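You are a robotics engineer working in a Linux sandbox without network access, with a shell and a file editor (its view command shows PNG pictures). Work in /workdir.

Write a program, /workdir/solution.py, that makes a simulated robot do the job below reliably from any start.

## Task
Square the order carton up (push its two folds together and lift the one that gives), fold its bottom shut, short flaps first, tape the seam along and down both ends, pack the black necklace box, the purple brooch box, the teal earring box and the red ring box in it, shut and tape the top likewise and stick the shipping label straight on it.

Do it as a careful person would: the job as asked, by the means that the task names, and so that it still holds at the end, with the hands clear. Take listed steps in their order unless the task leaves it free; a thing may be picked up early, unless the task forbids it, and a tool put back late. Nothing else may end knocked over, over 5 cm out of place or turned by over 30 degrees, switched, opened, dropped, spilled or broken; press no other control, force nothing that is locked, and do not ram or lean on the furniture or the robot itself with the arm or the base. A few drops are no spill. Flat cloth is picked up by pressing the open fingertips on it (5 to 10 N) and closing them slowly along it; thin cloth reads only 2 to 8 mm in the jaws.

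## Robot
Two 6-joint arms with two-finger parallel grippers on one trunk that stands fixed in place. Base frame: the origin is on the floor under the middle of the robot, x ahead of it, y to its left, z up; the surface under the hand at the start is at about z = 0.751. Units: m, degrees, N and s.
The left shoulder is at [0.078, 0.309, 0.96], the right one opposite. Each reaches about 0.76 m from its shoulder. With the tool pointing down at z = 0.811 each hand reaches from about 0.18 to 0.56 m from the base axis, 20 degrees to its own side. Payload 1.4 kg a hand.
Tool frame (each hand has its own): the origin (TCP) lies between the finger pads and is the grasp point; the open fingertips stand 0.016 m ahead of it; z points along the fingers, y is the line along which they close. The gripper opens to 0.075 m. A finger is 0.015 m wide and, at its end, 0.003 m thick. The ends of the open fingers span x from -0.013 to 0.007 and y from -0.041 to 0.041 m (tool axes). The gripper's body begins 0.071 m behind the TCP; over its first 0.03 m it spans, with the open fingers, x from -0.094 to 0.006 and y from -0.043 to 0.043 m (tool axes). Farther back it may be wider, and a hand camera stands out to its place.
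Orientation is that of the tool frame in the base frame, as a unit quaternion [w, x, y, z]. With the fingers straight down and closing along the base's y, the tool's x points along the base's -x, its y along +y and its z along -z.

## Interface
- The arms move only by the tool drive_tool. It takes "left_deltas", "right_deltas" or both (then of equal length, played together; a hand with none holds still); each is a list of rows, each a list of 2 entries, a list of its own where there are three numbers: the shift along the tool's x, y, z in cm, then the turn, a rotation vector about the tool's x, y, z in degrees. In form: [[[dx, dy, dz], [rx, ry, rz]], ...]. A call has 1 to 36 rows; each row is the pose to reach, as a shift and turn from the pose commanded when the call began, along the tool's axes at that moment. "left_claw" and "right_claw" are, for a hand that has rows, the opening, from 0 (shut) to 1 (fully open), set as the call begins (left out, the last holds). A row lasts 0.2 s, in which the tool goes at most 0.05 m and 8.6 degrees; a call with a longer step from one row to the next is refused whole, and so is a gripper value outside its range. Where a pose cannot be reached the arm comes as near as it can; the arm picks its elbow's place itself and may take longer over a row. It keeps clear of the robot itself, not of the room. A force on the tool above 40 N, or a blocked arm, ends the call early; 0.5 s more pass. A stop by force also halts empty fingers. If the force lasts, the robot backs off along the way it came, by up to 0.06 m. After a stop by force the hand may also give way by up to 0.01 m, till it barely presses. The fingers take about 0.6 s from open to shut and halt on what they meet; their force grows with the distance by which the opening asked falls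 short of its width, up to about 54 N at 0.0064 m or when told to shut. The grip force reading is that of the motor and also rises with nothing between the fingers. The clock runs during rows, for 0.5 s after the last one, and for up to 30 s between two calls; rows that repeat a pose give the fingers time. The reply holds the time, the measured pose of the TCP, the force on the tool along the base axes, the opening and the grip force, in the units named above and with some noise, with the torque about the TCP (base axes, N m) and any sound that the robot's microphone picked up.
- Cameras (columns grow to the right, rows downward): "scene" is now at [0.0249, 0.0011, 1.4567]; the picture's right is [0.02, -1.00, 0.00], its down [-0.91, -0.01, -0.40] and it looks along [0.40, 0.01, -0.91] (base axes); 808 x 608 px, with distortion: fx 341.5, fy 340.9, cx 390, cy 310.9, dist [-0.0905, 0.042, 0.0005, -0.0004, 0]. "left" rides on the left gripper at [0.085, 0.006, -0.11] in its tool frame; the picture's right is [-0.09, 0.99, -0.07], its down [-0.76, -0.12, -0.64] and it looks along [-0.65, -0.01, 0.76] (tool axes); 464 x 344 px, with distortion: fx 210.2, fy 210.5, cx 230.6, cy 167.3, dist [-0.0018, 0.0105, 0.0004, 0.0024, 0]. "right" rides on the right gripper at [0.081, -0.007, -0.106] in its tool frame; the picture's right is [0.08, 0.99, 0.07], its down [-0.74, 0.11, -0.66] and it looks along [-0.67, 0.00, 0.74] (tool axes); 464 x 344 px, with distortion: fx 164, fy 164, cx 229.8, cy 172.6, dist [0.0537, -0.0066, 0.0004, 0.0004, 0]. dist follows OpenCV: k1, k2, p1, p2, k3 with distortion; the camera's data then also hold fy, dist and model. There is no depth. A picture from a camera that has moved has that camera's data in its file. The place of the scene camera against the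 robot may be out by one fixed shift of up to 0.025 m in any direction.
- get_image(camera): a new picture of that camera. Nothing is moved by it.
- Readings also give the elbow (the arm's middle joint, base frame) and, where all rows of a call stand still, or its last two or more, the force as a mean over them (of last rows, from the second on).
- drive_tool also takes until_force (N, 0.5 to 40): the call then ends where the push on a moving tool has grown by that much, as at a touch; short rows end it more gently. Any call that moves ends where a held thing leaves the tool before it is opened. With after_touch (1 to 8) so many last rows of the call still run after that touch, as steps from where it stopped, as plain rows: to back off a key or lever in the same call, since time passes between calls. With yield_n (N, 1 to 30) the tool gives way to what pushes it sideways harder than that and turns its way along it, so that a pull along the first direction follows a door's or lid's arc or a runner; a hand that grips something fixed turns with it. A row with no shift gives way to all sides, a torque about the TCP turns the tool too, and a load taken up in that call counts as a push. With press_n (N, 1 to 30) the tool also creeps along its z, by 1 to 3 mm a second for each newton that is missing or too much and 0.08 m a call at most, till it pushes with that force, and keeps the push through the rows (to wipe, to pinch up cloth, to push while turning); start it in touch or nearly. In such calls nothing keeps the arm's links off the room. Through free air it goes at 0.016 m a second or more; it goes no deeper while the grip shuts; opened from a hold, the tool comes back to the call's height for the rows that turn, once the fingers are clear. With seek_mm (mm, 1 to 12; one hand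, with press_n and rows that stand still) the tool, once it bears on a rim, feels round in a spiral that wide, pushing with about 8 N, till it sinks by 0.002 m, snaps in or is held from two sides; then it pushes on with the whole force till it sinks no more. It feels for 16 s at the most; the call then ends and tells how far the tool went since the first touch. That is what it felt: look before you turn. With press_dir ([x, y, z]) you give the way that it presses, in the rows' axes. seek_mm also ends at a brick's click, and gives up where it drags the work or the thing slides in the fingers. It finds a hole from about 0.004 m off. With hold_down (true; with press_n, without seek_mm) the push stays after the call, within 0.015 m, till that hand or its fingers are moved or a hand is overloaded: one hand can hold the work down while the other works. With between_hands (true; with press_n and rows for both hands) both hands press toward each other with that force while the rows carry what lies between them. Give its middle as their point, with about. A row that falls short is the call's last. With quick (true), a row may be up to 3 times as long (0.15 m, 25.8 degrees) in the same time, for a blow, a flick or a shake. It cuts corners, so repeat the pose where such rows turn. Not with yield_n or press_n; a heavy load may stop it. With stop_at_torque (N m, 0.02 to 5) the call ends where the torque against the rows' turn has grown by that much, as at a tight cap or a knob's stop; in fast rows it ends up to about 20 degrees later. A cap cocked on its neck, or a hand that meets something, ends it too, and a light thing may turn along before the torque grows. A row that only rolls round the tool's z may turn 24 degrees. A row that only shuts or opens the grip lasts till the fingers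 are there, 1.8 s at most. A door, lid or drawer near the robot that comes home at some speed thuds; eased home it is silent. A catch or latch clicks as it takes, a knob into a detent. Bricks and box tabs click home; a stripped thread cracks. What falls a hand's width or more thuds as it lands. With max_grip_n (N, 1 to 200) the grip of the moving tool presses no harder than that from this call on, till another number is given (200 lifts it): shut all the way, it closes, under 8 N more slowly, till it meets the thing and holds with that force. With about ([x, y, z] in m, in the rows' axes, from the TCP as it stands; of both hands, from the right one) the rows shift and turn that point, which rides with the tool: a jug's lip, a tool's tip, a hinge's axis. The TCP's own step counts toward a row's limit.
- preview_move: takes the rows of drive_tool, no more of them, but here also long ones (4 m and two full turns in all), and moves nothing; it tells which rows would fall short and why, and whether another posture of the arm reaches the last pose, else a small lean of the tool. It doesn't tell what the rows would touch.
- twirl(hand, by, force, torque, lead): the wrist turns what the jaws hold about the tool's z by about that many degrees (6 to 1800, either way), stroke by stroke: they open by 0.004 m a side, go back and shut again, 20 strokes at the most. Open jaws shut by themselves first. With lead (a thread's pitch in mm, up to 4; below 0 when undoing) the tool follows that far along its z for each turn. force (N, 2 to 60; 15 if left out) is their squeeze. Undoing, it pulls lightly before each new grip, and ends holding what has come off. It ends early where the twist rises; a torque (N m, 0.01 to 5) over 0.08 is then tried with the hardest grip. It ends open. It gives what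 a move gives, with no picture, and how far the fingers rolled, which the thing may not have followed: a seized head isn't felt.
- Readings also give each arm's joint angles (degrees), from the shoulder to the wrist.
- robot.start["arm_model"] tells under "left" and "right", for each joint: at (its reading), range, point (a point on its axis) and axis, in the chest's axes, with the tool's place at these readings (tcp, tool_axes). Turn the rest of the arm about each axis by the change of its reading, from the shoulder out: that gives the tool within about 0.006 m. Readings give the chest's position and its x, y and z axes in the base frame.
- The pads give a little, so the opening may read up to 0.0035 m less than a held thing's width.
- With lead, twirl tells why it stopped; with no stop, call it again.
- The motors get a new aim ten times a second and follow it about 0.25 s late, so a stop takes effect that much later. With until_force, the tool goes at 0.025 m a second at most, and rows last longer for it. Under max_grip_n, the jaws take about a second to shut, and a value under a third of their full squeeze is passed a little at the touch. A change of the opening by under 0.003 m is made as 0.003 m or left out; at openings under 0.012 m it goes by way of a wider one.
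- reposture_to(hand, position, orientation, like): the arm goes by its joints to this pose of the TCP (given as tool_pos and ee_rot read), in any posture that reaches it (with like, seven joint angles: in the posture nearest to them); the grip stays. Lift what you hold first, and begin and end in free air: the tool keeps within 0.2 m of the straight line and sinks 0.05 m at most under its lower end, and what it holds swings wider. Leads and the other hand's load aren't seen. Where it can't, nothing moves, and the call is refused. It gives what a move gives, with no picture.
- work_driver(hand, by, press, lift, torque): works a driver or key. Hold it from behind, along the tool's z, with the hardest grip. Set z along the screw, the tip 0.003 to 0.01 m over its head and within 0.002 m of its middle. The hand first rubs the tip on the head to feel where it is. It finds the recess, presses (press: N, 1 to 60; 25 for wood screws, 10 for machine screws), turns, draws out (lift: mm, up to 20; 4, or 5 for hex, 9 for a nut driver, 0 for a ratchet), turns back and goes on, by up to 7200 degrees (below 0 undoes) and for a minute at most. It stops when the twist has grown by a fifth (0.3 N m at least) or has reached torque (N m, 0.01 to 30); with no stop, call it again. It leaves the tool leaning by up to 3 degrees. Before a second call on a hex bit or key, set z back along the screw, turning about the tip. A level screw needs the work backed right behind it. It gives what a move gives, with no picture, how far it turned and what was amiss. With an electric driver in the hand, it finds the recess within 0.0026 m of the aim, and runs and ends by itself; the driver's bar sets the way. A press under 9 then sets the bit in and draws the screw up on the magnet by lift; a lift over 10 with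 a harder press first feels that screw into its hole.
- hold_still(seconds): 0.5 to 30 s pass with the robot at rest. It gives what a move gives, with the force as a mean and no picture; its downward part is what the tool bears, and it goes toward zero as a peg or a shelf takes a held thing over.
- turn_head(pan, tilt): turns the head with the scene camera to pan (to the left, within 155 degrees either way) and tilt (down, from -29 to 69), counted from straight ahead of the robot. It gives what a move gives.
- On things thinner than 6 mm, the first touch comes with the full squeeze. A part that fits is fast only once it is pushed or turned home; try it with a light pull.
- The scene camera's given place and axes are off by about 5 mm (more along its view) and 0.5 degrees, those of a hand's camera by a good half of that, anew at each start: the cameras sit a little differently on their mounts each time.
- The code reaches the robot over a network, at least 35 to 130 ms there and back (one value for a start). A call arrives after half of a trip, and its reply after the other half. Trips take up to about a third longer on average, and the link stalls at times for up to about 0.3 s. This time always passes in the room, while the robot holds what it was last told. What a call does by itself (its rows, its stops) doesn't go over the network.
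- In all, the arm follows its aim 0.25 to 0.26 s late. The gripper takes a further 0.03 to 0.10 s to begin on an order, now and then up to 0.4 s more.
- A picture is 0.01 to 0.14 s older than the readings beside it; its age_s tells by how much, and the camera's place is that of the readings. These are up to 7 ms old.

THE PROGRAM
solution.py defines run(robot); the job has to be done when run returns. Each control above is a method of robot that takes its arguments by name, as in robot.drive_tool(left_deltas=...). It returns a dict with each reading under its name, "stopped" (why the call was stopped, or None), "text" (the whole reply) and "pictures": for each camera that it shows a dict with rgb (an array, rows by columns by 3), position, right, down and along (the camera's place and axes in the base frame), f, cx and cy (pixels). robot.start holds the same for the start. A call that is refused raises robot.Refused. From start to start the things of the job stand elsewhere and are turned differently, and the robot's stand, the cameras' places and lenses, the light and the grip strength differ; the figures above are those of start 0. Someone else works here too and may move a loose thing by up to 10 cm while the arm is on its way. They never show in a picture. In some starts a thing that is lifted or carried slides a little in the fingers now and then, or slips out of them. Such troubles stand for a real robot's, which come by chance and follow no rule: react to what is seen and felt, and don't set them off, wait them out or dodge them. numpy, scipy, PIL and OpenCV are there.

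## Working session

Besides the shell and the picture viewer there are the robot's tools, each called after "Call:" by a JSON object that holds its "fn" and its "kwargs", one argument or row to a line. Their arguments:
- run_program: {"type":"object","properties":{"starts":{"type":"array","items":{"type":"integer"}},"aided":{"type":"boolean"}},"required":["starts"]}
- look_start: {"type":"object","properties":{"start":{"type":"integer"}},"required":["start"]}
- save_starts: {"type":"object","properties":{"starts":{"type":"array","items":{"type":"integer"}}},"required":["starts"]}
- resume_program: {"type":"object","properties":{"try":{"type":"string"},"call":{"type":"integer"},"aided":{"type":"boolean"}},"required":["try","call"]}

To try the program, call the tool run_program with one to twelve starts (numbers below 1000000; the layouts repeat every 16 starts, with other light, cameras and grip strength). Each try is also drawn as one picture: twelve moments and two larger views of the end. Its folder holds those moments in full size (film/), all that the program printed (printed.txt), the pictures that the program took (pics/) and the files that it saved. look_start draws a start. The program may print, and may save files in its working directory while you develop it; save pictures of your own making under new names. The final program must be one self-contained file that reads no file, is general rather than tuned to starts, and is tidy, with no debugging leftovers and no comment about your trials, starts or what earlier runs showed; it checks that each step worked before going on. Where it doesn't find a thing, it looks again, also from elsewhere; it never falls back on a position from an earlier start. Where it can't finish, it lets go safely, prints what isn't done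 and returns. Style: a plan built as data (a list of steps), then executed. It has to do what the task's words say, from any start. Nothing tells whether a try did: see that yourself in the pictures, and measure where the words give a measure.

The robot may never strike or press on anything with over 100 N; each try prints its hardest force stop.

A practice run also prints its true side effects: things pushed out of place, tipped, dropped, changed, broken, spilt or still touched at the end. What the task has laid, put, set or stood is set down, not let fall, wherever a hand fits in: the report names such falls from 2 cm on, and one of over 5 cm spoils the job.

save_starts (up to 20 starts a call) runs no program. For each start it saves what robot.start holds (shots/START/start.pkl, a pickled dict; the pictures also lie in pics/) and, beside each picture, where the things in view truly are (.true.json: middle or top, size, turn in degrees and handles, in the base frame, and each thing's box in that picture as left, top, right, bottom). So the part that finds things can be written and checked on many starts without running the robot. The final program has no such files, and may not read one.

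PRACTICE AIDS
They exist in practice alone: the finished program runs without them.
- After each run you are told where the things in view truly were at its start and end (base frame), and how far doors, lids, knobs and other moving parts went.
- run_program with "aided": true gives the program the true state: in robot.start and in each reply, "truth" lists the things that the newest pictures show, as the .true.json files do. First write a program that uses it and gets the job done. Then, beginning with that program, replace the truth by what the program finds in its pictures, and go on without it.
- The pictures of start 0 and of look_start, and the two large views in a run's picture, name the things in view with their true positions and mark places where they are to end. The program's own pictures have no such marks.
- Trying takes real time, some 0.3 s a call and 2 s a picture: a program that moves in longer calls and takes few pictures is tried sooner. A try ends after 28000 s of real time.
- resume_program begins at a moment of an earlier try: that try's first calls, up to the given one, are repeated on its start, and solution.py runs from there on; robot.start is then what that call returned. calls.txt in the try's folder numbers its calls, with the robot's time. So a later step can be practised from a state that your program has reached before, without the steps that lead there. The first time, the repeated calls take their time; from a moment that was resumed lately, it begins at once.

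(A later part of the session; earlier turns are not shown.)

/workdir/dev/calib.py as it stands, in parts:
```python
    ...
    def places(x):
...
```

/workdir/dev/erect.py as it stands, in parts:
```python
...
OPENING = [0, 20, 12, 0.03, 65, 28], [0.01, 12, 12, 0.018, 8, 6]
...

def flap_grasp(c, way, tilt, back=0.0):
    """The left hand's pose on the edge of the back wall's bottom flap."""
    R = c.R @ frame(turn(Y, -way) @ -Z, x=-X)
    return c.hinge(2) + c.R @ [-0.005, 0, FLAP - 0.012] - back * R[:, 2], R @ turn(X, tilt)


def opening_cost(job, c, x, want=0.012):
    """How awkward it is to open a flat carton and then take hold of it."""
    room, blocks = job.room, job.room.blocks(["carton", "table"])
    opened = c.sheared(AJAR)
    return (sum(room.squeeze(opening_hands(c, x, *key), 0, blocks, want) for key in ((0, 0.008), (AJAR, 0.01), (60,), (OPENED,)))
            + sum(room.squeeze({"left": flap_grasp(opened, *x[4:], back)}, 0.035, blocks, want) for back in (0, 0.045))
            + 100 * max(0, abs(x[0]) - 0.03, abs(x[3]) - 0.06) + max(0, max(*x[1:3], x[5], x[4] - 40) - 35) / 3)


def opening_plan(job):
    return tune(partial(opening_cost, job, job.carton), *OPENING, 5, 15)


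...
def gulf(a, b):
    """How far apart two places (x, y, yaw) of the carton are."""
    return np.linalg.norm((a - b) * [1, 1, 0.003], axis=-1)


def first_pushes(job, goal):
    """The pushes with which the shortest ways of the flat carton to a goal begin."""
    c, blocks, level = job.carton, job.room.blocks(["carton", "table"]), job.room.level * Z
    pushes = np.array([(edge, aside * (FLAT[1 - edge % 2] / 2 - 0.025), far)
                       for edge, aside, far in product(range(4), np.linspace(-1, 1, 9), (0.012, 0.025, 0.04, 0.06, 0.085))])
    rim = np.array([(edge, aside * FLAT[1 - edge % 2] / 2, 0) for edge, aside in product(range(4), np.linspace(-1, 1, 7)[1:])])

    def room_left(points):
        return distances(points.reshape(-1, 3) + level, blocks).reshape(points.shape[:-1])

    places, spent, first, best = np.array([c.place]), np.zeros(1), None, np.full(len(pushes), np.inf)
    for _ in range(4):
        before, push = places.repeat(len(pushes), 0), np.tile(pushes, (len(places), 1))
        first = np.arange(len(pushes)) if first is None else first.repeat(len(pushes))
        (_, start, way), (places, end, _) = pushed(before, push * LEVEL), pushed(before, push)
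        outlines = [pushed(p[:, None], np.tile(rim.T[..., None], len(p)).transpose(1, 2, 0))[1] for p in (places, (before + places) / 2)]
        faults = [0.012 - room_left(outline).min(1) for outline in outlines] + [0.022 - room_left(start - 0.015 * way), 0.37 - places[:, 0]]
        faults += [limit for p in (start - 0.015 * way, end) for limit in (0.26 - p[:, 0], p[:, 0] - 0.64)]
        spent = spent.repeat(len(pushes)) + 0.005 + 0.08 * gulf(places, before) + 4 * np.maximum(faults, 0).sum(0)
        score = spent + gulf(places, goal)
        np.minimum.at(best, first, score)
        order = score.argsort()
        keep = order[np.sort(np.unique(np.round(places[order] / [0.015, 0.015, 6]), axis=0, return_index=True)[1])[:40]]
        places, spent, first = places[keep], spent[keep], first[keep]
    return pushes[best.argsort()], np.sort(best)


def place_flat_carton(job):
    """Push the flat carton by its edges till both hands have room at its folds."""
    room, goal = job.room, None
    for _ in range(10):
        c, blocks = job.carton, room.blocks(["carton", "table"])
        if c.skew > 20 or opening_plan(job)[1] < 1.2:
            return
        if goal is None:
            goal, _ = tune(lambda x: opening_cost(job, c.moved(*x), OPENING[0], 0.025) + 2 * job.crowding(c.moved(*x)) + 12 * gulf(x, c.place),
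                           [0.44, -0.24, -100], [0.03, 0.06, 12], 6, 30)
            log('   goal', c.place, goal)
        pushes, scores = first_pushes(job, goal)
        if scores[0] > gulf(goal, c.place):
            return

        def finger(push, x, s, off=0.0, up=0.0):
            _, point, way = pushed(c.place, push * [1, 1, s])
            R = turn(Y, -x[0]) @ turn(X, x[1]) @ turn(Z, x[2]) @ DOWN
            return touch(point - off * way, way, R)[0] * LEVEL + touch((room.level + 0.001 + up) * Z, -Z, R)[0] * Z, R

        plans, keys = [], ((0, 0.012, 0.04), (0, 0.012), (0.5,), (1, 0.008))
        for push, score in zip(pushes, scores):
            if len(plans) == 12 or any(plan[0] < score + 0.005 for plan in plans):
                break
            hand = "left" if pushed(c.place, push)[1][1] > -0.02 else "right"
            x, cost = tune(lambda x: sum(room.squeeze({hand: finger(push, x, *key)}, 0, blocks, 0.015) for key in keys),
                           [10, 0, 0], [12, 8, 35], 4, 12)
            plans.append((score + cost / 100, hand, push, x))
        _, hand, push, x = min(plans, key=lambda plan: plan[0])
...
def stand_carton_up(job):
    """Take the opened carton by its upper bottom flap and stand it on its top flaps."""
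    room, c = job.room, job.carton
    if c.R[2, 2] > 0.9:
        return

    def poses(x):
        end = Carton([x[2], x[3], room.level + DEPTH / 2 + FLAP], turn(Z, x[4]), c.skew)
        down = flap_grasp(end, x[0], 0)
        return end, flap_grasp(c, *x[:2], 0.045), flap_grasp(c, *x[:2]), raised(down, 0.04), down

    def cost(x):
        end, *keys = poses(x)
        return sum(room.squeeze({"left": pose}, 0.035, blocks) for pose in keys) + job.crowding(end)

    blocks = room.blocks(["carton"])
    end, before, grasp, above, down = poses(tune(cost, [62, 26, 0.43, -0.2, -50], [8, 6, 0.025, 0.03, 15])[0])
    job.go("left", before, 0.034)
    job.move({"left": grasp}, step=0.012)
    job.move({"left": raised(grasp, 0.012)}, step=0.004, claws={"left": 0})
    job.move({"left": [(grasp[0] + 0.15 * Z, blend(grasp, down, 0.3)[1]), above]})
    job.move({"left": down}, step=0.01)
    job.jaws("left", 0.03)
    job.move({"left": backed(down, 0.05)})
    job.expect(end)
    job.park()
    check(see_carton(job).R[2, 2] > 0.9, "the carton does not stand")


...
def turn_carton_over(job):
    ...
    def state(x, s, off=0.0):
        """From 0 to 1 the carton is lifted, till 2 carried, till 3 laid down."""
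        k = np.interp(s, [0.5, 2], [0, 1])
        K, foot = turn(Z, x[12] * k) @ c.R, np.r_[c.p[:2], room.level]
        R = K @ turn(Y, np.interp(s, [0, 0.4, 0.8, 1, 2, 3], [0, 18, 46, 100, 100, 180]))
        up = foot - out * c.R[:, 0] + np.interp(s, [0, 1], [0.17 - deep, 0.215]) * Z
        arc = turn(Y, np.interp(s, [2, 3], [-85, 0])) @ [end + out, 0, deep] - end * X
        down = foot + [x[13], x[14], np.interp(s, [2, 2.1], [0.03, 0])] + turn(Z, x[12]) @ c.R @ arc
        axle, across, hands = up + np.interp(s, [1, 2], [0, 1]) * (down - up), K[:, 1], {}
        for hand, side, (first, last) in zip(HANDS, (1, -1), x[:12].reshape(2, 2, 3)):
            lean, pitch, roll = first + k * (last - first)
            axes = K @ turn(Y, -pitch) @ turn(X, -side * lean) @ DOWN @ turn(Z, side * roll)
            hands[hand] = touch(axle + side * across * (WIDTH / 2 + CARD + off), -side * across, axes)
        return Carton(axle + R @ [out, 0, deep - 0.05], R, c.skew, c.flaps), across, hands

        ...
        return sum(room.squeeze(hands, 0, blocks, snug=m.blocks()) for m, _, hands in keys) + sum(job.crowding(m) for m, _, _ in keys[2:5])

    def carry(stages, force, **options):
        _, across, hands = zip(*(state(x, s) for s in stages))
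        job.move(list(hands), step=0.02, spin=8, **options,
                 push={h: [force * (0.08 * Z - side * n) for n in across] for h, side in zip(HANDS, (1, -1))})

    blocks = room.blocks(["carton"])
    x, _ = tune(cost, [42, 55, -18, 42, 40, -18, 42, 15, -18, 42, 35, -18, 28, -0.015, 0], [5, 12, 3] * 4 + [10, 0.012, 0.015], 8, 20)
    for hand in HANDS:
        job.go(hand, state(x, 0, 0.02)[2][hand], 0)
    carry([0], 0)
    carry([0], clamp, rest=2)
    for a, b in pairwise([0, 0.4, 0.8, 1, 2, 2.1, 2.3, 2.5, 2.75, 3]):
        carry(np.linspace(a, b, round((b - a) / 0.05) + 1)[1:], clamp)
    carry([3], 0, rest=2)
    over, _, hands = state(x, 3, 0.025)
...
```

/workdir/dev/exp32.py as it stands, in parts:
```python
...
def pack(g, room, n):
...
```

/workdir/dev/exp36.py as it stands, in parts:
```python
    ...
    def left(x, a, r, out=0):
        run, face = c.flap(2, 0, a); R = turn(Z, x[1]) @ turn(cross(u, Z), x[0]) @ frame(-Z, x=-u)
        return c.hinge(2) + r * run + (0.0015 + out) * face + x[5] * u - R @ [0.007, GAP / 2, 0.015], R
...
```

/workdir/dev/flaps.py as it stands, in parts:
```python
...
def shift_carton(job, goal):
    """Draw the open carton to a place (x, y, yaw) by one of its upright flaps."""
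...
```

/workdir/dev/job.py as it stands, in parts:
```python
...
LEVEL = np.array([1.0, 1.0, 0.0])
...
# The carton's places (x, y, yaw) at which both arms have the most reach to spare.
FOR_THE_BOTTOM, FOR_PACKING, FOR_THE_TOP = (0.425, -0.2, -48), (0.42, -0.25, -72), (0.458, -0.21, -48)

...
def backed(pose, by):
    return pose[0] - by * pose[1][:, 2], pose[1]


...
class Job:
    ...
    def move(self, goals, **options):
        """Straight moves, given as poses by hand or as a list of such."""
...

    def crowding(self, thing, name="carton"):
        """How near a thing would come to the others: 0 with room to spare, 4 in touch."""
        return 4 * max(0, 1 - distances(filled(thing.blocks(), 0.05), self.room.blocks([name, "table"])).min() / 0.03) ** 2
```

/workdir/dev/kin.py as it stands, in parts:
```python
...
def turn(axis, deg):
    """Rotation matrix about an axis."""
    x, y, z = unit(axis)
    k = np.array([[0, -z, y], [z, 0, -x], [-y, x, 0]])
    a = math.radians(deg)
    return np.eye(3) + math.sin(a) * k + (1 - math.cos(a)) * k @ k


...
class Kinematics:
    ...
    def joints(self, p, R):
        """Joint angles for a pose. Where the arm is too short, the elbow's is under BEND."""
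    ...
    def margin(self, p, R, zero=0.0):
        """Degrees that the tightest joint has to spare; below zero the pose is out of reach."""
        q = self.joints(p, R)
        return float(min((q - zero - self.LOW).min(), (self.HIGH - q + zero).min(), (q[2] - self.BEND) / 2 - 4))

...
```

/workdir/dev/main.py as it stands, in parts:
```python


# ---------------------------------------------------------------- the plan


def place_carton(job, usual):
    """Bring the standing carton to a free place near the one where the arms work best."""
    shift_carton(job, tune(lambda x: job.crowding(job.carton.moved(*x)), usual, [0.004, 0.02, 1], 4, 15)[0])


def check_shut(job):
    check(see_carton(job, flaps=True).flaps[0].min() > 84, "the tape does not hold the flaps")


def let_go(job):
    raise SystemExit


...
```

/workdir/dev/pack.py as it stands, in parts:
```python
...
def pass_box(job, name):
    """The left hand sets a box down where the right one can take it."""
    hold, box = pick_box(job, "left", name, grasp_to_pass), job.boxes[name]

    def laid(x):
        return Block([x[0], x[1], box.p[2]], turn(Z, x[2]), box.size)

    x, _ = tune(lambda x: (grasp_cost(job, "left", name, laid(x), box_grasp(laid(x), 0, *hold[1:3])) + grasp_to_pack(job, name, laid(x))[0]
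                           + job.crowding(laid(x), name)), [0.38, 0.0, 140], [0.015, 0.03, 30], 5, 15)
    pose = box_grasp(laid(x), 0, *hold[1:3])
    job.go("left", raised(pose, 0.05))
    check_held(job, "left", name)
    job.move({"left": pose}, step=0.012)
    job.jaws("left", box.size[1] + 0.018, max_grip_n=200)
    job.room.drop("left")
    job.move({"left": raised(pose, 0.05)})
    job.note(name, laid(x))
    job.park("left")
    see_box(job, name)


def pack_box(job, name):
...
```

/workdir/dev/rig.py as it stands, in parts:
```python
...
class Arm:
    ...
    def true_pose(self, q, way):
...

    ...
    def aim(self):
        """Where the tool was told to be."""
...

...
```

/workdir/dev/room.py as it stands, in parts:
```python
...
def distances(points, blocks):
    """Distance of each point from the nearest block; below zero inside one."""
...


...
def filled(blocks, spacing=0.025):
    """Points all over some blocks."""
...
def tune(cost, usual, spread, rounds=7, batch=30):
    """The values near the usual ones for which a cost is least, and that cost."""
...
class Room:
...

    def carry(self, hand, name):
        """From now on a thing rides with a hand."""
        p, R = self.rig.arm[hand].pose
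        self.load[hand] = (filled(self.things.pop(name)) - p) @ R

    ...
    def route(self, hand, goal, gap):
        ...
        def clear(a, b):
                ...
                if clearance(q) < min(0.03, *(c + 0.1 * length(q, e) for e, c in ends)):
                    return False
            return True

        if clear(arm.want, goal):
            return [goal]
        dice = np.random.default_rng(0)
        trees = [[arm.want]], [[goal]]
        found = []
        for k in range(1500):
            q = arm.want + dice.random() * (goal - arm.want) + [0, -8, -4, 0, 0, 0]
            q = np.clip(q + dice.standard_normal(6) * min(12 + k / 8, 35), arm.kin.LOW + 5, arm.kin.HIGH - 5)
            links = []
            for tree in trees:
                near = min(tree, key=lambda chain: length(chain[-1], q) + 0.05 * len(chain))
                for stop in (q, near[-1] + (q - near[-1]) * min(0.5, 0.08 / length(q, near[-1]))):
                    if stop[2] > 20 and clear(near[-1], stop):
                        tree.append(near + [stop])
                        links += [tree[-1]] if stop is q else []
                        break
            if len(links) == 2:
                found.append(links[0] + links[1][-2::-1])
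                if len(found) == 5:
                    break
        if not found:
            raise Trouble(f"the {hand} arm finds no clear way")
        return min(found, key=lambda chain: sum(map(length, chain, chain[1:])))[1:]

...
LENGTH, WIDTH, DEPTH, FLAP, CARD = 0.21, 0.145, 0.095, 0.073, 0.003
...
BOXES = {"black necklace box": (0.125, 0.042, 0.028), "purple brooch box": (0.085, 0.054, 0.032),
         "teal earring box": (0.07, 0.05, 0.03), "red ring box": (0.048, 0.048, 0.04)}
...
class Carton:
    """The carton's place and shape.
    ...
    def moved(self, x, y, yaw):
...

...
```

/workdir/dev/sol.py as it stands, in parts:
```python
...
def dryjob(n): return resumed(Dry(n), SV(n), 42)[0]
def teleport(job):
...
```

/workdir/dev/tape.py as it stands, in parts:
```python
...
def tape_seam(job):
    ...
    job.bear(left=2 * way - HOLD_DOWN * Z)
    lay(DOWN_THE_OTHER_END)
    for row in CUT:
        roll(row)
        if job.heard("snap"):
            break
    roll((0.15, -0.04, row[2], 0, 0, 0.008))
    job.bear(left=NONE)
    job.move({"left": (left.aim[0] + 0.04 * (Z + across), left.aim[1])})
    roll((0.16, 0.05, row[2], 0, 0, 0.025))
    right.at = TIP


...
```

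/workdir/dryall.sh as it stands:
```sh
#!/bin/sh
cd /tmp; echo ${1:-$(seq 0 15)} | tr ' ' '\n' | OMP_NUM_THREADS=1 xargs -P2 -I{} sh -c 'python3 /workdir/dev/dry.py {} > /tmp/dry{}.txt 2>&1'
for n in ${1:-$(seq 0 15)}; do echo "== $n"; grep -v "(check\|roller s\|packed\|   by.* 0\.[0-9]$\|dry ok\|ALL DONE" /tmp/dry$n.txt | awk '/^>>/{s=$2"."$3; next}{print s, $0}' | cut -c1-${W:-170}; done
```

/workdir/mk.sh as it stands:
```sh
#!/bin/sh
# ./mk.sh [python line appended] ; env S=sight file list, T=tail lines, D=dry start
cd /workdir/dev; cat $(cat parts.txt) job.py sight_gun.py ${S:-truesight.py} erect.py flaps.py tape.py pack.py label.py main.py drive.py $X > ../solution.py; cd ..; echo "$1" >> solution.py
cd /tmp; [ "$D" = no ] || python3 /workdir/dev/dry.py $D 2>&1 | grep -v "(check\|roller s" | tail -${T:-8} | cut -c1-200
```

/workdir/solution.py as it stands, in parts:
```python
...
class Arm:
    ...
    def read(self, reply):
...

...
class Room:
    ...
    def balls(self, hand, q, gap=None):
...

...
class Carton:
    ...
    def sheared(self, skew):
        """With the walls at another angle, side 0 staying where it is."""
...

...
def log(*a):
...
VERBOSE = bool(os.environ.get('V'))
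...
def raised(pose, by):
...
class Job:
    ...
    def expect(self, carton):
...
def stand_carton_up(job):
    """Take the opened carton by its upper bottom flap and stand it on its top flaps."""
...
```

```bash
cd /workdir && python3 - <<'E'
s=open('dev/room.py').read()
s=s.replace('''    def carry(self, hand, name):''','''    def space(self, points, name):
        """How far some points of a thing lie from all others, which count as reaching down through the table."""
        blocks = self.blocks([name, "table"])
        blocks[:, [2, 14]] += [-0.1, 0.1]
        return distances(points.reshape(-1, 3), blocks).reshape(points.shape[:-1])

    def carry(self, hand, name):''')
open('dev/room.py','w').write(s)
s=open('dev/job.py').read()
s=s.replace('distances(filled(thing.blocks(), 0.05), self.room.blocks([name, "table"])).min()','self.room.space(filled(thing.blocks(), 0.04), name).min()')
open('dev/job.py','w').write(s)
s=open('dev/erect.py').read()
s=s.replace('''    def room_left(points):
        return distances(points.reshape(-1, 3) + level, blocks).reshape(points.shape[:-1])
''','''    def space(points):
        return job.room.space(points + job.room.level * Z, "carton")
''').replace("room_left(","space(").replace('''    c, blocks, level = job.carton, job.room.blocks(["carton", "table"]), job.room.level * Z
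''','').replace("np.array([c.place]), np.zeros(1)","np.array([job.carton.place]), np.zeros(1)")
a=s.index("        if goal is None:"); b=s.index("            log('   goal'")
s=s[:a]+'''        if goal is None:
            goal = opening_place(job)
'''+s[b:]
s=s.replace("def first_pushes",'''def opening_place(job):
    """A place near the flat carton at which it can be opened."""
    c = job.carton

    def cost(place, x, want):
        return opening_cost(job, c.moved(*place), x, want) + 2 * job.crowding(c.moved(*place)) + 12 * gulf(place, c.place)

    place, _ = tune(lambda x: cost(x, OPENING[0], 0.025), [0.435, -0.25, -97], [0.025, 0.06, 11], 5, 30)
    return tune(lambda x: cost(x[:3], x[3:], 0.022), [*place, *OPENING[0]], [0.012, 0.012, 6, *OPENING[1]], 8, 20)[0][:3]


def first_pushes''')
s=s.replace("((0, 0.012, 0.04), (0, 0.012), (0.5,), (1, 0.008))","((0, 0.012, 0.04), (0, 0.012), (0.5,), (1, 0.008))")
open('dev/erect.py','w').write(s)
E
D=no ./mk.sh "UNTIL=(2,1)"; time ./dryall.sh "2 4 5 8" | grep -v "1.0   tune opening"; grep -n "job.go(hand, finger" solution.py
```

```text
== 2
1.0    goal [  0.469  -0.28  -13.94 ] [  0.403  -0.335 -87.699]
1.0    push right [2.    0.072 0.025] [32.02   1.412 -8.122] 1 -> [  0.445  -0.273 -20.612]
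1.0    push right [3.    0.152 0.085] [28.501  5.16  -1.121] 1 -> [  0.385  -0.333 -68.915]
1.0    push right [0.    0.096 0.025] [12.9    5.15   1.557] 1 -> [  0.392  -0.357 -77.811]
1.0    push right [1.    0.    0.012] [-9.264  0.333  6.126] 1 -> [  0.404  -0.354 -77.811]
1.0    push right [2.    0.096 0.025] [13.559 -1.707 13.442] 1 -> [  0.4    -0.33  -86.708]
1.1   tune opening_plan [-0.008 19 11 0.052 76 31] 0.8 0:r>gun8
1.1    WATCH l>teal 8@1451 r>gun3@1455
== 4
1.0    goal [  0.48   -0.263 -84.356] [   0.402   -0.281 -115.155]
1.0    push right [2.    0.048 0.04 ] [21.841  2.298 43.462] 1 -> [  0.479  -0.223 -91.474]
1.0    push right [3.    0.038 0.06 ] [39.838  0.946  6.918] 1 -> [  0.419  -0.217 -99.998]
1.0    push right [0.    0.072 0.06 ] [ 10.813  11.485 -38.798] 1 -> [   0.401   -0.274 -116.011]
1.0    WATCH r>gun-5@1430
== 5
1.0    goal [  0.491  -0.333 -74.909] [  0.436  -0.316 -94.895]
1.0    push right [3.    0.    0.012] [ 22.604   0.368 -11.105] 1 -> [  0.479  -0.336 -74.909]
1.0    push right [3.    0.076 0.04 ] [24.535 -0.072 23.952] 1 -> [  0.44   -0.343 -86.275]
== 8
1.0    goal [   0.335   -0.231 -109.248] [   0.388   -0.233 -114.08 ]
1.1   tune opening_plan [-0.001 22 5 -0.004 87 8] 24.1 0:r>robot4 4:l>robot-11 5:l>robot1
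1.1    WATCH r>robot3@1455
2.0   tune stand_carton_up [89 8 0.428 -0.208 -27] 10.7 0:l>robot5 1:l>robot-9
2.0 TROUBLE stand_carton_up the left arm finds no clear way [1487, 1177] job.go("left", before, 0.034)
1430:        job.go(hand, finger(push, x, 0, 0.012, 0.04), 0)
1650:        job.go(hand, fingers(*ready)[hand], 0)
real	0m53.055s
user	1m20.405s
sys	0m2.468s
```

```bash
cd /workdir && python3 - <<'E'
s=open('dev/room.py').read()
s=s.replace('''        found = []
        for k in range(1500):''','''        for tree in trees:
            p, R = arm.true_pose(tree[0][0], 0)
            for up in (0.03, 0.07, 0.12):
                if arm.margin((p + up * Z, R)) > 1 and clear(tree[-1][-1], arm.joints((p + up * Z, R))):
                    tree.append(tree[-1] + [arm.joints((p + up * Z, R))])
        found = [a + b[::-1] for a, b in product(*trees) if clear(a[-1], b[-1])]
        for k in range(0 if found else 1500):''')
open('dev/room.py','w').write(s)
s=open('dev/erect.py').read()
s=s.replace("0.37 - places[:, 0]]","0.36 - places[:, 0]]").replace("(0.26 - p[:, 0]","(0.245 - p[:, 0]")
s=s.replace('''        if c.skew > 20 or opening_plan(job)[1] < 1.2:
''','''        awkward = opening_plan(job)[1] if c.skew < 20 else 0
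        if awkward < 1.2:
''').replace("if scores[0] > gulf(goal, c.place):","if scores[0] > gulf(goal, c.place) and awkward < 6 or gulf(goal, c.place) < 0.01:")
open('dev/erect.py','w').write(s)
E
D=no ./mk.sh; time ./dryall.sh > /tmp/all.txt; grep -v "3\.[46] \|9\.[46] \|3.1   tune\|1.0 " /tmp/all.txt
```

```text
== 0
2.0 TROUBLE stand_carton_up the left arm finds no clear way [1493, 1182] job.go("left", before, 0.034)
== 1
4.0   tune turn_carton_over [40 53 -19 41 42 -22 38 7 -12 42 16 -15 48 0.022 -0.012] 3.1 5:l>feede14
5.1   tune pass_box [0.339 -0.037 188] 9.8 0:l>purpl10 2:r>purpl6 4:rm-17 5:rm-17
5.1    WATCH r>purpl6@1924
7.1    WATCH r>label0@1928
== 2
1.1    WATCH l>teal 8@1457 r>gun6@1461
2.1   tune square_carton [43 31 0.379 -0.198 -146 57 40 0.408 -0.249 -97 54 13 -0.008 0.02] 4.8 2:lm9
3.2   tune trap_short_flaps [79 -0.079 0.009 21] 4.0 1:rm1 2:rsnug8@100
3.2    WATCH rm1@1689
4.0   tune turn_carton_over [40 43 -22 38 30 -19 50 10 -11 43 29 -12 44 0.022 0.017] 3.3 
7.1    WATCH l>teal 6@1924
== 3
4.0   tune turn_carton_over [44 46 -20 43 41 -20 35 15 -16 44 14 -14 48 0.021 -0.002] 2.8 
5.1   tune pass_box [0.325 0.005 170] 1.5 0:l>purpl10 4:rm8,r>purpl5 5:rm8
7.1    WATCH rm2@1918
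== 4
1.1    WATCH lm3@1457
4.0   tune turn_carton_over [41 56 -18 42 42 -21 36 16 -15 44 17 -16 47 0.018 -0.002] 3.8 
5.1   tune pass_box [0.365 -0.026 167] 8.6 4:rm5,r>teal 9 5:rm5
5.1    WATCH r>label7@1924
7.1    WATCH rm3@1973
9.5    WATCH l>label6@1849
== 5
2.1   tune square_carton [50 26 0.39 -0.201 -143 62 35 0.4 -0.247 -91 59 25 -0.003 0.009] 2.7 2:arms17
3.2   tune trap_short_flaps [78 -0.081 0.009 21] 2.4 1:rm4 2:rsnug8@100
4.0   tune turn_carton_over [38 53 -17 41 45 -19 42 17 -15 47 39 -14 47 0.027 0.003] 1.6 
== 6
3.0    WATCH rm3@1630
4.0   tune turn_carton_over [40 45 -18 43 46 -21 45 2 -28 44 48 -20 49 0.029 0.038] 1.5 
== 7
3.5    WATCH r>back3@1833
4.0   tune turn_carton_over [40 53 -24 40 41 -20 37 12 -13 47 20 -13 48 0.029 0.005] 1.3 
5.1    WATCH rm2@1918
9.5    WATCH r>back2@1833 l>label4@1849
== 8
2.0 TROUBLE stand_carton_up the left arm finds no clear way [1493, 1182] job.go("left", before, 0.034)
== 9
3.2   tune trap_short_flaps [79 -0.081 0.009 19] 1.9 1:rm4
4.0   tune turn_carton_over [39 43 -18 37 36 -18 46 11 -12 44 42 -13 46 0.027 0.027] 2.2 
5.1    WATCH rm4@1918
6.1    WATCH rm3@1918
7.1    WATCH rm4@1973
== 10
4.0   tune turn_carton_over [38 48 -22 42 37 -23 43 4 -12 47 38 -12 47 0.028 0.013] 2.0 
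6.1    WATCH rm4@1973
10.0    WATCH l>feede8@2021
== 11
2.1    WATCH lm1@1538
3.2   tune trap_short_flaps [82 -0.081 0.009 19] 1.1 1:rm6
4.0   tune turn_carton_over [43 54 -24 46 50 -22 36 16 -16 46 32 -18 47 0.025 0.005] 2.2 
== 12
3.5    WATCH r>back-13@1833
== 13
3.5    WATCH r>back-23@1833
4.0   tune turn_carton_over [41 52 -20 44 37 -24 43 -2 -11 44 42 -11 47 0.029 0.012] 1.5 
6.1    WATCH rm3@1973
8.1    WATCH rm1@1973
9.5    WATCH r>back-25@1833
== 14
4.0   tune turn_carton_over [42 49 -19 41 41 -21 36 12 -15 46 14 -14 48 0.021 -0.001] 2.8 
5.1   tune pass_box [0.307 -0.016 163] 6.4 0:l>purpl6 2:r>purpl2
5.1    WATCH l>purpl6@1944 r>purpl7@1928
7.1    WATCH rm3@1918
8.1    WATCH l>red r5@1924
10.0    WATCH l>feede8@2021
== 15
4.0   tune turn_carton_over [37 46 -22 36 37 -22 44 7 -10 42 51 -13 48 0.03 0.011] 1.3 
6.1    WATCH rm3@1918
8.1    WATCH rm1@1973
9.1   tune fold_short_flaps [15 24 -79 -4 -15 -11 -0.02] 1.1 3:rsnug6@72
real	5m47.750s
user	10m49.715s
sys	0m6.705s
```

```bash
cd /workdir && sed -n '1918p;1924p;1928p;1973p' solution.py; cat > /tmp/a.py <<'E'
exec(open('/workdir/dev/sol.py').read())
job=dryjob(0); VERBOSE=1; job.expect(job.carton.sheared(31)); A=job.arm['left']
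def go(h,p,gap):
  for up in (0,.01,.02,.03,.05,.07,.12):
    q=A.joints(raised(p,up)); b=job.room.balls('left',q,0.034); print(up,q,{n:(round(1000*(d:=distances(b[:,:3],np.array(t))-b[:,3]).min()),int(d.argmin()),len(b)) for n,t in job.room.things.items() if n in('robot','carton')})
  raise SystemExit
job.go=go
stand_carton_up(job)
E
python3 /tmp/a.py
```

```text
        job.go(hand, raised(box_grasp(box, *hold), 0.06), min(FULL_GAP, box.size[1] + BOX_ROOM))
    job.move({hand: [raised(pose, 0.035), pose]}, step=0.015)
    job.move({hand: raised(pose, 0.05)}, step=0.015)
    job.go("right", way_in[0])
  tune stand_carton_up [74 15 0.438 -0.203 -48] 0.1 
0 [-58.301  49.509 120.052 -57.939 -45.17  106.439] {'robot': (29, 23, 447), 'carton': (7, 331, 447)}
0.01 [-58.301  47.447 120.566 -56.392 -45.17  106.439] {'robot': (30, 23, 447), 'carton': (0, 333, 447)}
0.02 [-58.301  45.407 120.99  -54.778 -45.17  106.439] {'robot': (30, 22, 447), 'carton': (-1, 325, 447)}
0.03 [-58.301  43.391 121.326 -53.1   -45.17  106.439] {'robot': (31, 21, 447), 'carton': (5, 338, 447)}
0.05 [-58.301  39.452 121.727 -49.564 -45.17  106.439] {'robot': (34, 190, 447), 'carton': (21, 358, 447)}
0.07 [-58.301  35.66  121.767 -45.816 -45.17  106.439] {'robot': (34, 190, 447), 'carton': (39, 359, 447)}
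0.12 [-58.301  27.04  120.288 -35.726 -45.17  106.439] {'robot': (43, 193, 447), 'carton': (88, 359, 447)}
```

```bash
cd /workdir && python3 - <<'E'
s=open('dev/erect.py').read()
s=s.replace("def flap_grasp(c, way, tilt, back=0.0):","def flap_grasp(c, way, tilt, off=0.0):")
s=s.replace("c.R @ [-0.005, 0, FLAP - 0.012] - back * R[:, 2]","c.R @ [-0.005, 0, FLAP - 0.011 + off] - off * R[:, 2]")
s=s.replace("flap_grasp(opened, *x[4:], back)}, 0.035, blocks, want) for back in (0, 0.045))","flap_grasp(opened, *x[4:], off)}, 0.035, blocks, want) for off in (0, 0.027))")
s=s.replace("flap_grasp(c, *x[:2], 0.045)","flap_grasp(c, *x[:2], 0.027)")
s=s.replace('job.move({"left": backed(down, 0.05)})','job.move({"left": backed(above, 0.01)})')
s=s.replace("down = foot + [x[13], x[14], np.interp(s, [2, 2.1], [0.03, 0])] + turn","down = [x[13], x[14], room.level + np.interp(s, [2, 2.1], [0.03, 0])] + turn")
s=s.replace("[42, 55, -18, 42, 40, -18, 42, 15, -18, 42, 35, -18, 28, -0.015, 0]","[42, 50, -18, 42, 40, -18, 42, 12, -16, 42, 35, -16, 32, 0.465, -0.2]")
open('dev/erect.py','w').write(s)
s=open('dev/tape.py').read()
s=s.replace('''job.move({"left": (left.aim[0] + 0.04 * (Z + across), left.aim[1])})''','''job.move({"left": [raised(left.aim, 0.025), (left.aim[0] + 0.05 * Z + 0.03 * across, left.aim[1])]})''')
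open('dev/tape.py','w').write(s)
s=open('dev/job.py').read()
s=s.replace("(0.425, -0.2, -48), (0.42, -0.25, -72)","(0.42, -0.195, -49), (0.415, -0.32, -83)")
open('dev/job.py','w').write(s)
s=open('dev/main.py').read()
a=s.index("def place_carton"); b=s.index("def check_shut")
s=s[:a]+'''def place_carton(job, usual):
    """Bring the standing carton to its usual place, or as far round the right shoulder from there as it takes to be free."""
    shoulder = job.arm["right"].kin.base * LEVEL
    places = {swing: shoulder + turn(Z, swing) @ (usual - shoulder) + swing * Z for swing in range(-12, 25, 2)}
    shift_carton(job, places[min(places, key=lambda swing: job.crowding(job.carton.moved(*places[swing]), want=0.04) + abs(swing) / 40)])


'''+s[b:]
open('dev/main.py','w').write(s)
s=open('dev/job.py').read()
s=s.replace('name="carton"):','name="carton", want=0.03):').replace("name).min() / 0.03)","name).min() / want)")
open('dev/job.py','w').write(s)
s=open('dev/pack.py').read()
s=s.replace("[0.38, 0.0, 140], [0.015, 0.03, 30], 5, 15)","[0.39, job.carton.p[1] + 0.23, 130], [0.03, 0.035, 20], 6, 20)")
open('dev/pack.py','w').write(s)
E
D=no ./mk.sh; cat > /tmp/a.py <<'E'
exec(open('/workdir/dev/sol.py').read())
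def log(*a): pass
for n in (13,15,4):
  for r,d in ((.355,-80),(.355,-74),(.355,-86),(.34,-80)):
    job=dryjob(n); teleport(job); A=job.arm['right']; job.expect(Carton([.06+r,-.3,job.room.level+.049],turn(Z,d),90,[[0]*4,[90]*4]))
    play=job.rig.play; Q=[]
    def p(paths,*a,**k): Q.extend(paths.get('right',[])); return play(paths,*a,**k)
    job.rig.play=p; pick_box=lambda *a:None; pass_box=pick_box; s=''
    for name in BOXES:
        Q.clear(); pack_box(job,name); q=np.array(Q); m=np.minimum(q-A.kin.LOW,A.kin.HIGH-q).min(0); s+=' | p%.0f r%.0f'%(m[3],m[5])
    print(n,r,d,s,A.zero[3:].round(1))
E
python3 /tmp/a.py
```

```text
13 0.355 -80  | p19 r51 | p19 r51 | p28 r22 | p24 r15 [0.6 0.  3.3]
13 0.355 -74  | p17 r57 | p17 r58 | p30 r16 | p24 r9 [0.6 0.  3.3]
13 0.355 -86  | p22 r45 | p22 r45 | p25 r29 | p23 r21 [0.6 0.  3.3]
13 0.34 -80  | p20 r51 | p20 r52 | p28 r23 | p24 r15 [0.6 0.  3.3]
15 0.355 -80  | p21 r45 | p21 r46 | p31 r28 | p26 r21 [-0.  -0.5 -3.7]
15 0.355 -74  | p19 r51 | p18 r52 | p33 r21 | p27 r14 [-0.  -0.5 -3.7]
15 0.355 -86  | p24 r39 | p23 r39 | p28 r34 | p25 r27 [-0.  -0.5 -3.7]
15 0.34 -80  | p22 r46 | p22 r46 | p31 r28 | p27 r20 [-0.  -0.5 -3.7]
4 0.355 -80  | p19 r47 | p18 r47 | p28 r26 | p23 r19 [-2.1  0.7 -1.4]
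4 0.355 -74  | p16 r53 | p16 r53 | p30 r20 | p24 r13 [-2.1  0.7 -1.4]
4 0.355 -86  | p21 r41 | p21 r41 | p25 r33 | p23 r25 [-2.1  0.7 -1.4]
4 0.34 -80  | p20 r47 | p19 r48 | p28 r27 | p24 r19 [-2.1  0.7 -1.4]
```

```bash
cd /workdir && ls && ls dev && wc -l dev/*.py && cat mk.sh dryall.sh lg
```

```text
dev
dryall.sh
lg
mk.sh
pics
runs
sh.py
shots
solution.py
start0
v
ba.py
ba2.py
calib.py
cam.py
dbg.py
drive.py
dry.py
erect.py
exp1.py
exp10.py
exp11.py
exp12.py
exp13.py
exp14.py
exp15.py
exp16.py
exp17.py
exp18.py
exp19.py
exp2.py
exp20.py
exp21.py
exp22.py
exp23.py
exp24.py
exp25.py
exp26.py
exp27.py
exp28.py
exp29.py
exp3.py
exp30.py
exp31.py
exp32.py
exp33.py
exp34.py
exp35.py
exp36.py
exp37.py
exp38.py
exp39.py
exp4.py
exp40.py
exp41.py
exp42.py
exp5.py
exp6.py
exp7.py
exp8.py
exp9.py
flaps.py
job.py
kin.py
label.py
lib.py
main.py
mont.py
pack.py
parts.txt
prim.py
ref.py
rig.py
room.py
sight_gun.py
sol.py
tape.py
tcal.py
truesight.py
    48 dev/ba.py
    35 dev/ba2.py
   115 dev/calib.py
   113 dev/cam.py
   173 dev/dbg.py
    63 dev/drive.py
    32 dev/dry.py
   274 dev/erect.py
    54 dev/exp1.py
    24 dev/exp10.py
    44 dev/exp11.py
    24 dev/exp12.py
    16 dev/exp13.py
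    53 dev/exp14.py
    39 dev/exp15.py
    38 dev/exp16.py
    49 dev/exp17.py
    49 dev/exp18.py
    61 dev/exp19.py
    32 dev/exp2.py
    19 dev/exp20.py
    37 dev/exp21.py
    25 dev/exp22.py
    25 dev/exp23.py
    23 dev/exp24.py
     9 dev/exp25.py
    29 dev/exp26.py
    19 dev/exp27.py
    38 dev/exp28.py
    19 dev/exp29.py
    27 dev/exp3.py
    43 dev/exp30.py
    84 dev/exp31.py
    92 dev/exp32.py
    82 dev/exp33.py
    52 dev/exp34.py
    46 dev/exp35.py
    48 dev/exp36.py
    10 dev/exp37.py
    13 dev/exp38.py
    25 dev/exp39.py
    36 dev/exp4.py
    22 dev/exp40.py
    27 dev/exp41.py
     6 dev/exp42.py
    35 dev/exp5.py
    34 dev/exp6.py
    35 dev/exp7.py
    26 dev/exp8.py
    17 dev/exp9.py
   174 dev/flaps.py
    92 dev/job.py
   136 dev/kin.py
    69 dev/label.py
    56 dev/lib.py
    29 dev/main.py
    17 dev/mont.py
   125 dev/pack.py
    50 dev/prim.py
    48 dev/ref.py
   270 dev/rig.py
   312 dev/room.py
    56 dev/sight_gun.py
     9 dev/sol.py
   109 dev/tape.py
    28 dev/tcal.py
    45 dev/truesight.py
  3964 total
#!/bin/sh
# ./mk.sh [python line appended] ; env S=sight file list, T=tail lines, D=dry start
cd /workdir/dev; cat $(cat parts.txt) job.py sight_gun.py ${S:-truesight.py} erect.py flaps.py tape.py pack.py label.py main.py drive.py $X > ../solution.py; cd ..; echo "$1" >> solution.py
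cd /tmp; [ "$D" = no ] || python3 /workdir/dev/dry.py $D 2>&1 | grep -v "(check\|roller s" | tail -${T:-8} | cut -c1-200
#!/bin/sh
cd /tmp; echo ${1:-$(seq 0 15)} | tr ' ' '\n' | OMP_NUM_THREADS=1 xargs -P2 -I{} sh -c 'python3 /workdir/dev/dry.py {} > /tmp/dry{}.txt 2>&1'
for n in ${1:-$(seq 0 15)}; do echo "== $n"; grep -v "(check\|roller s\|packed\|   by.* 0\.[0-9]$\|dry ok\|ALL DONE" /tmp/dry$n.txt | awk '/^>>/{s=$2"."$3; next}{print s, $0}' | cut -c1-${W:-170}; done
#!/bin/sh
d=$(ls -d /workdir/runs/*/ | tail -1); echo $d; cut -c1-${2:-260} $d/log.txt | tail -${1:-70}
```

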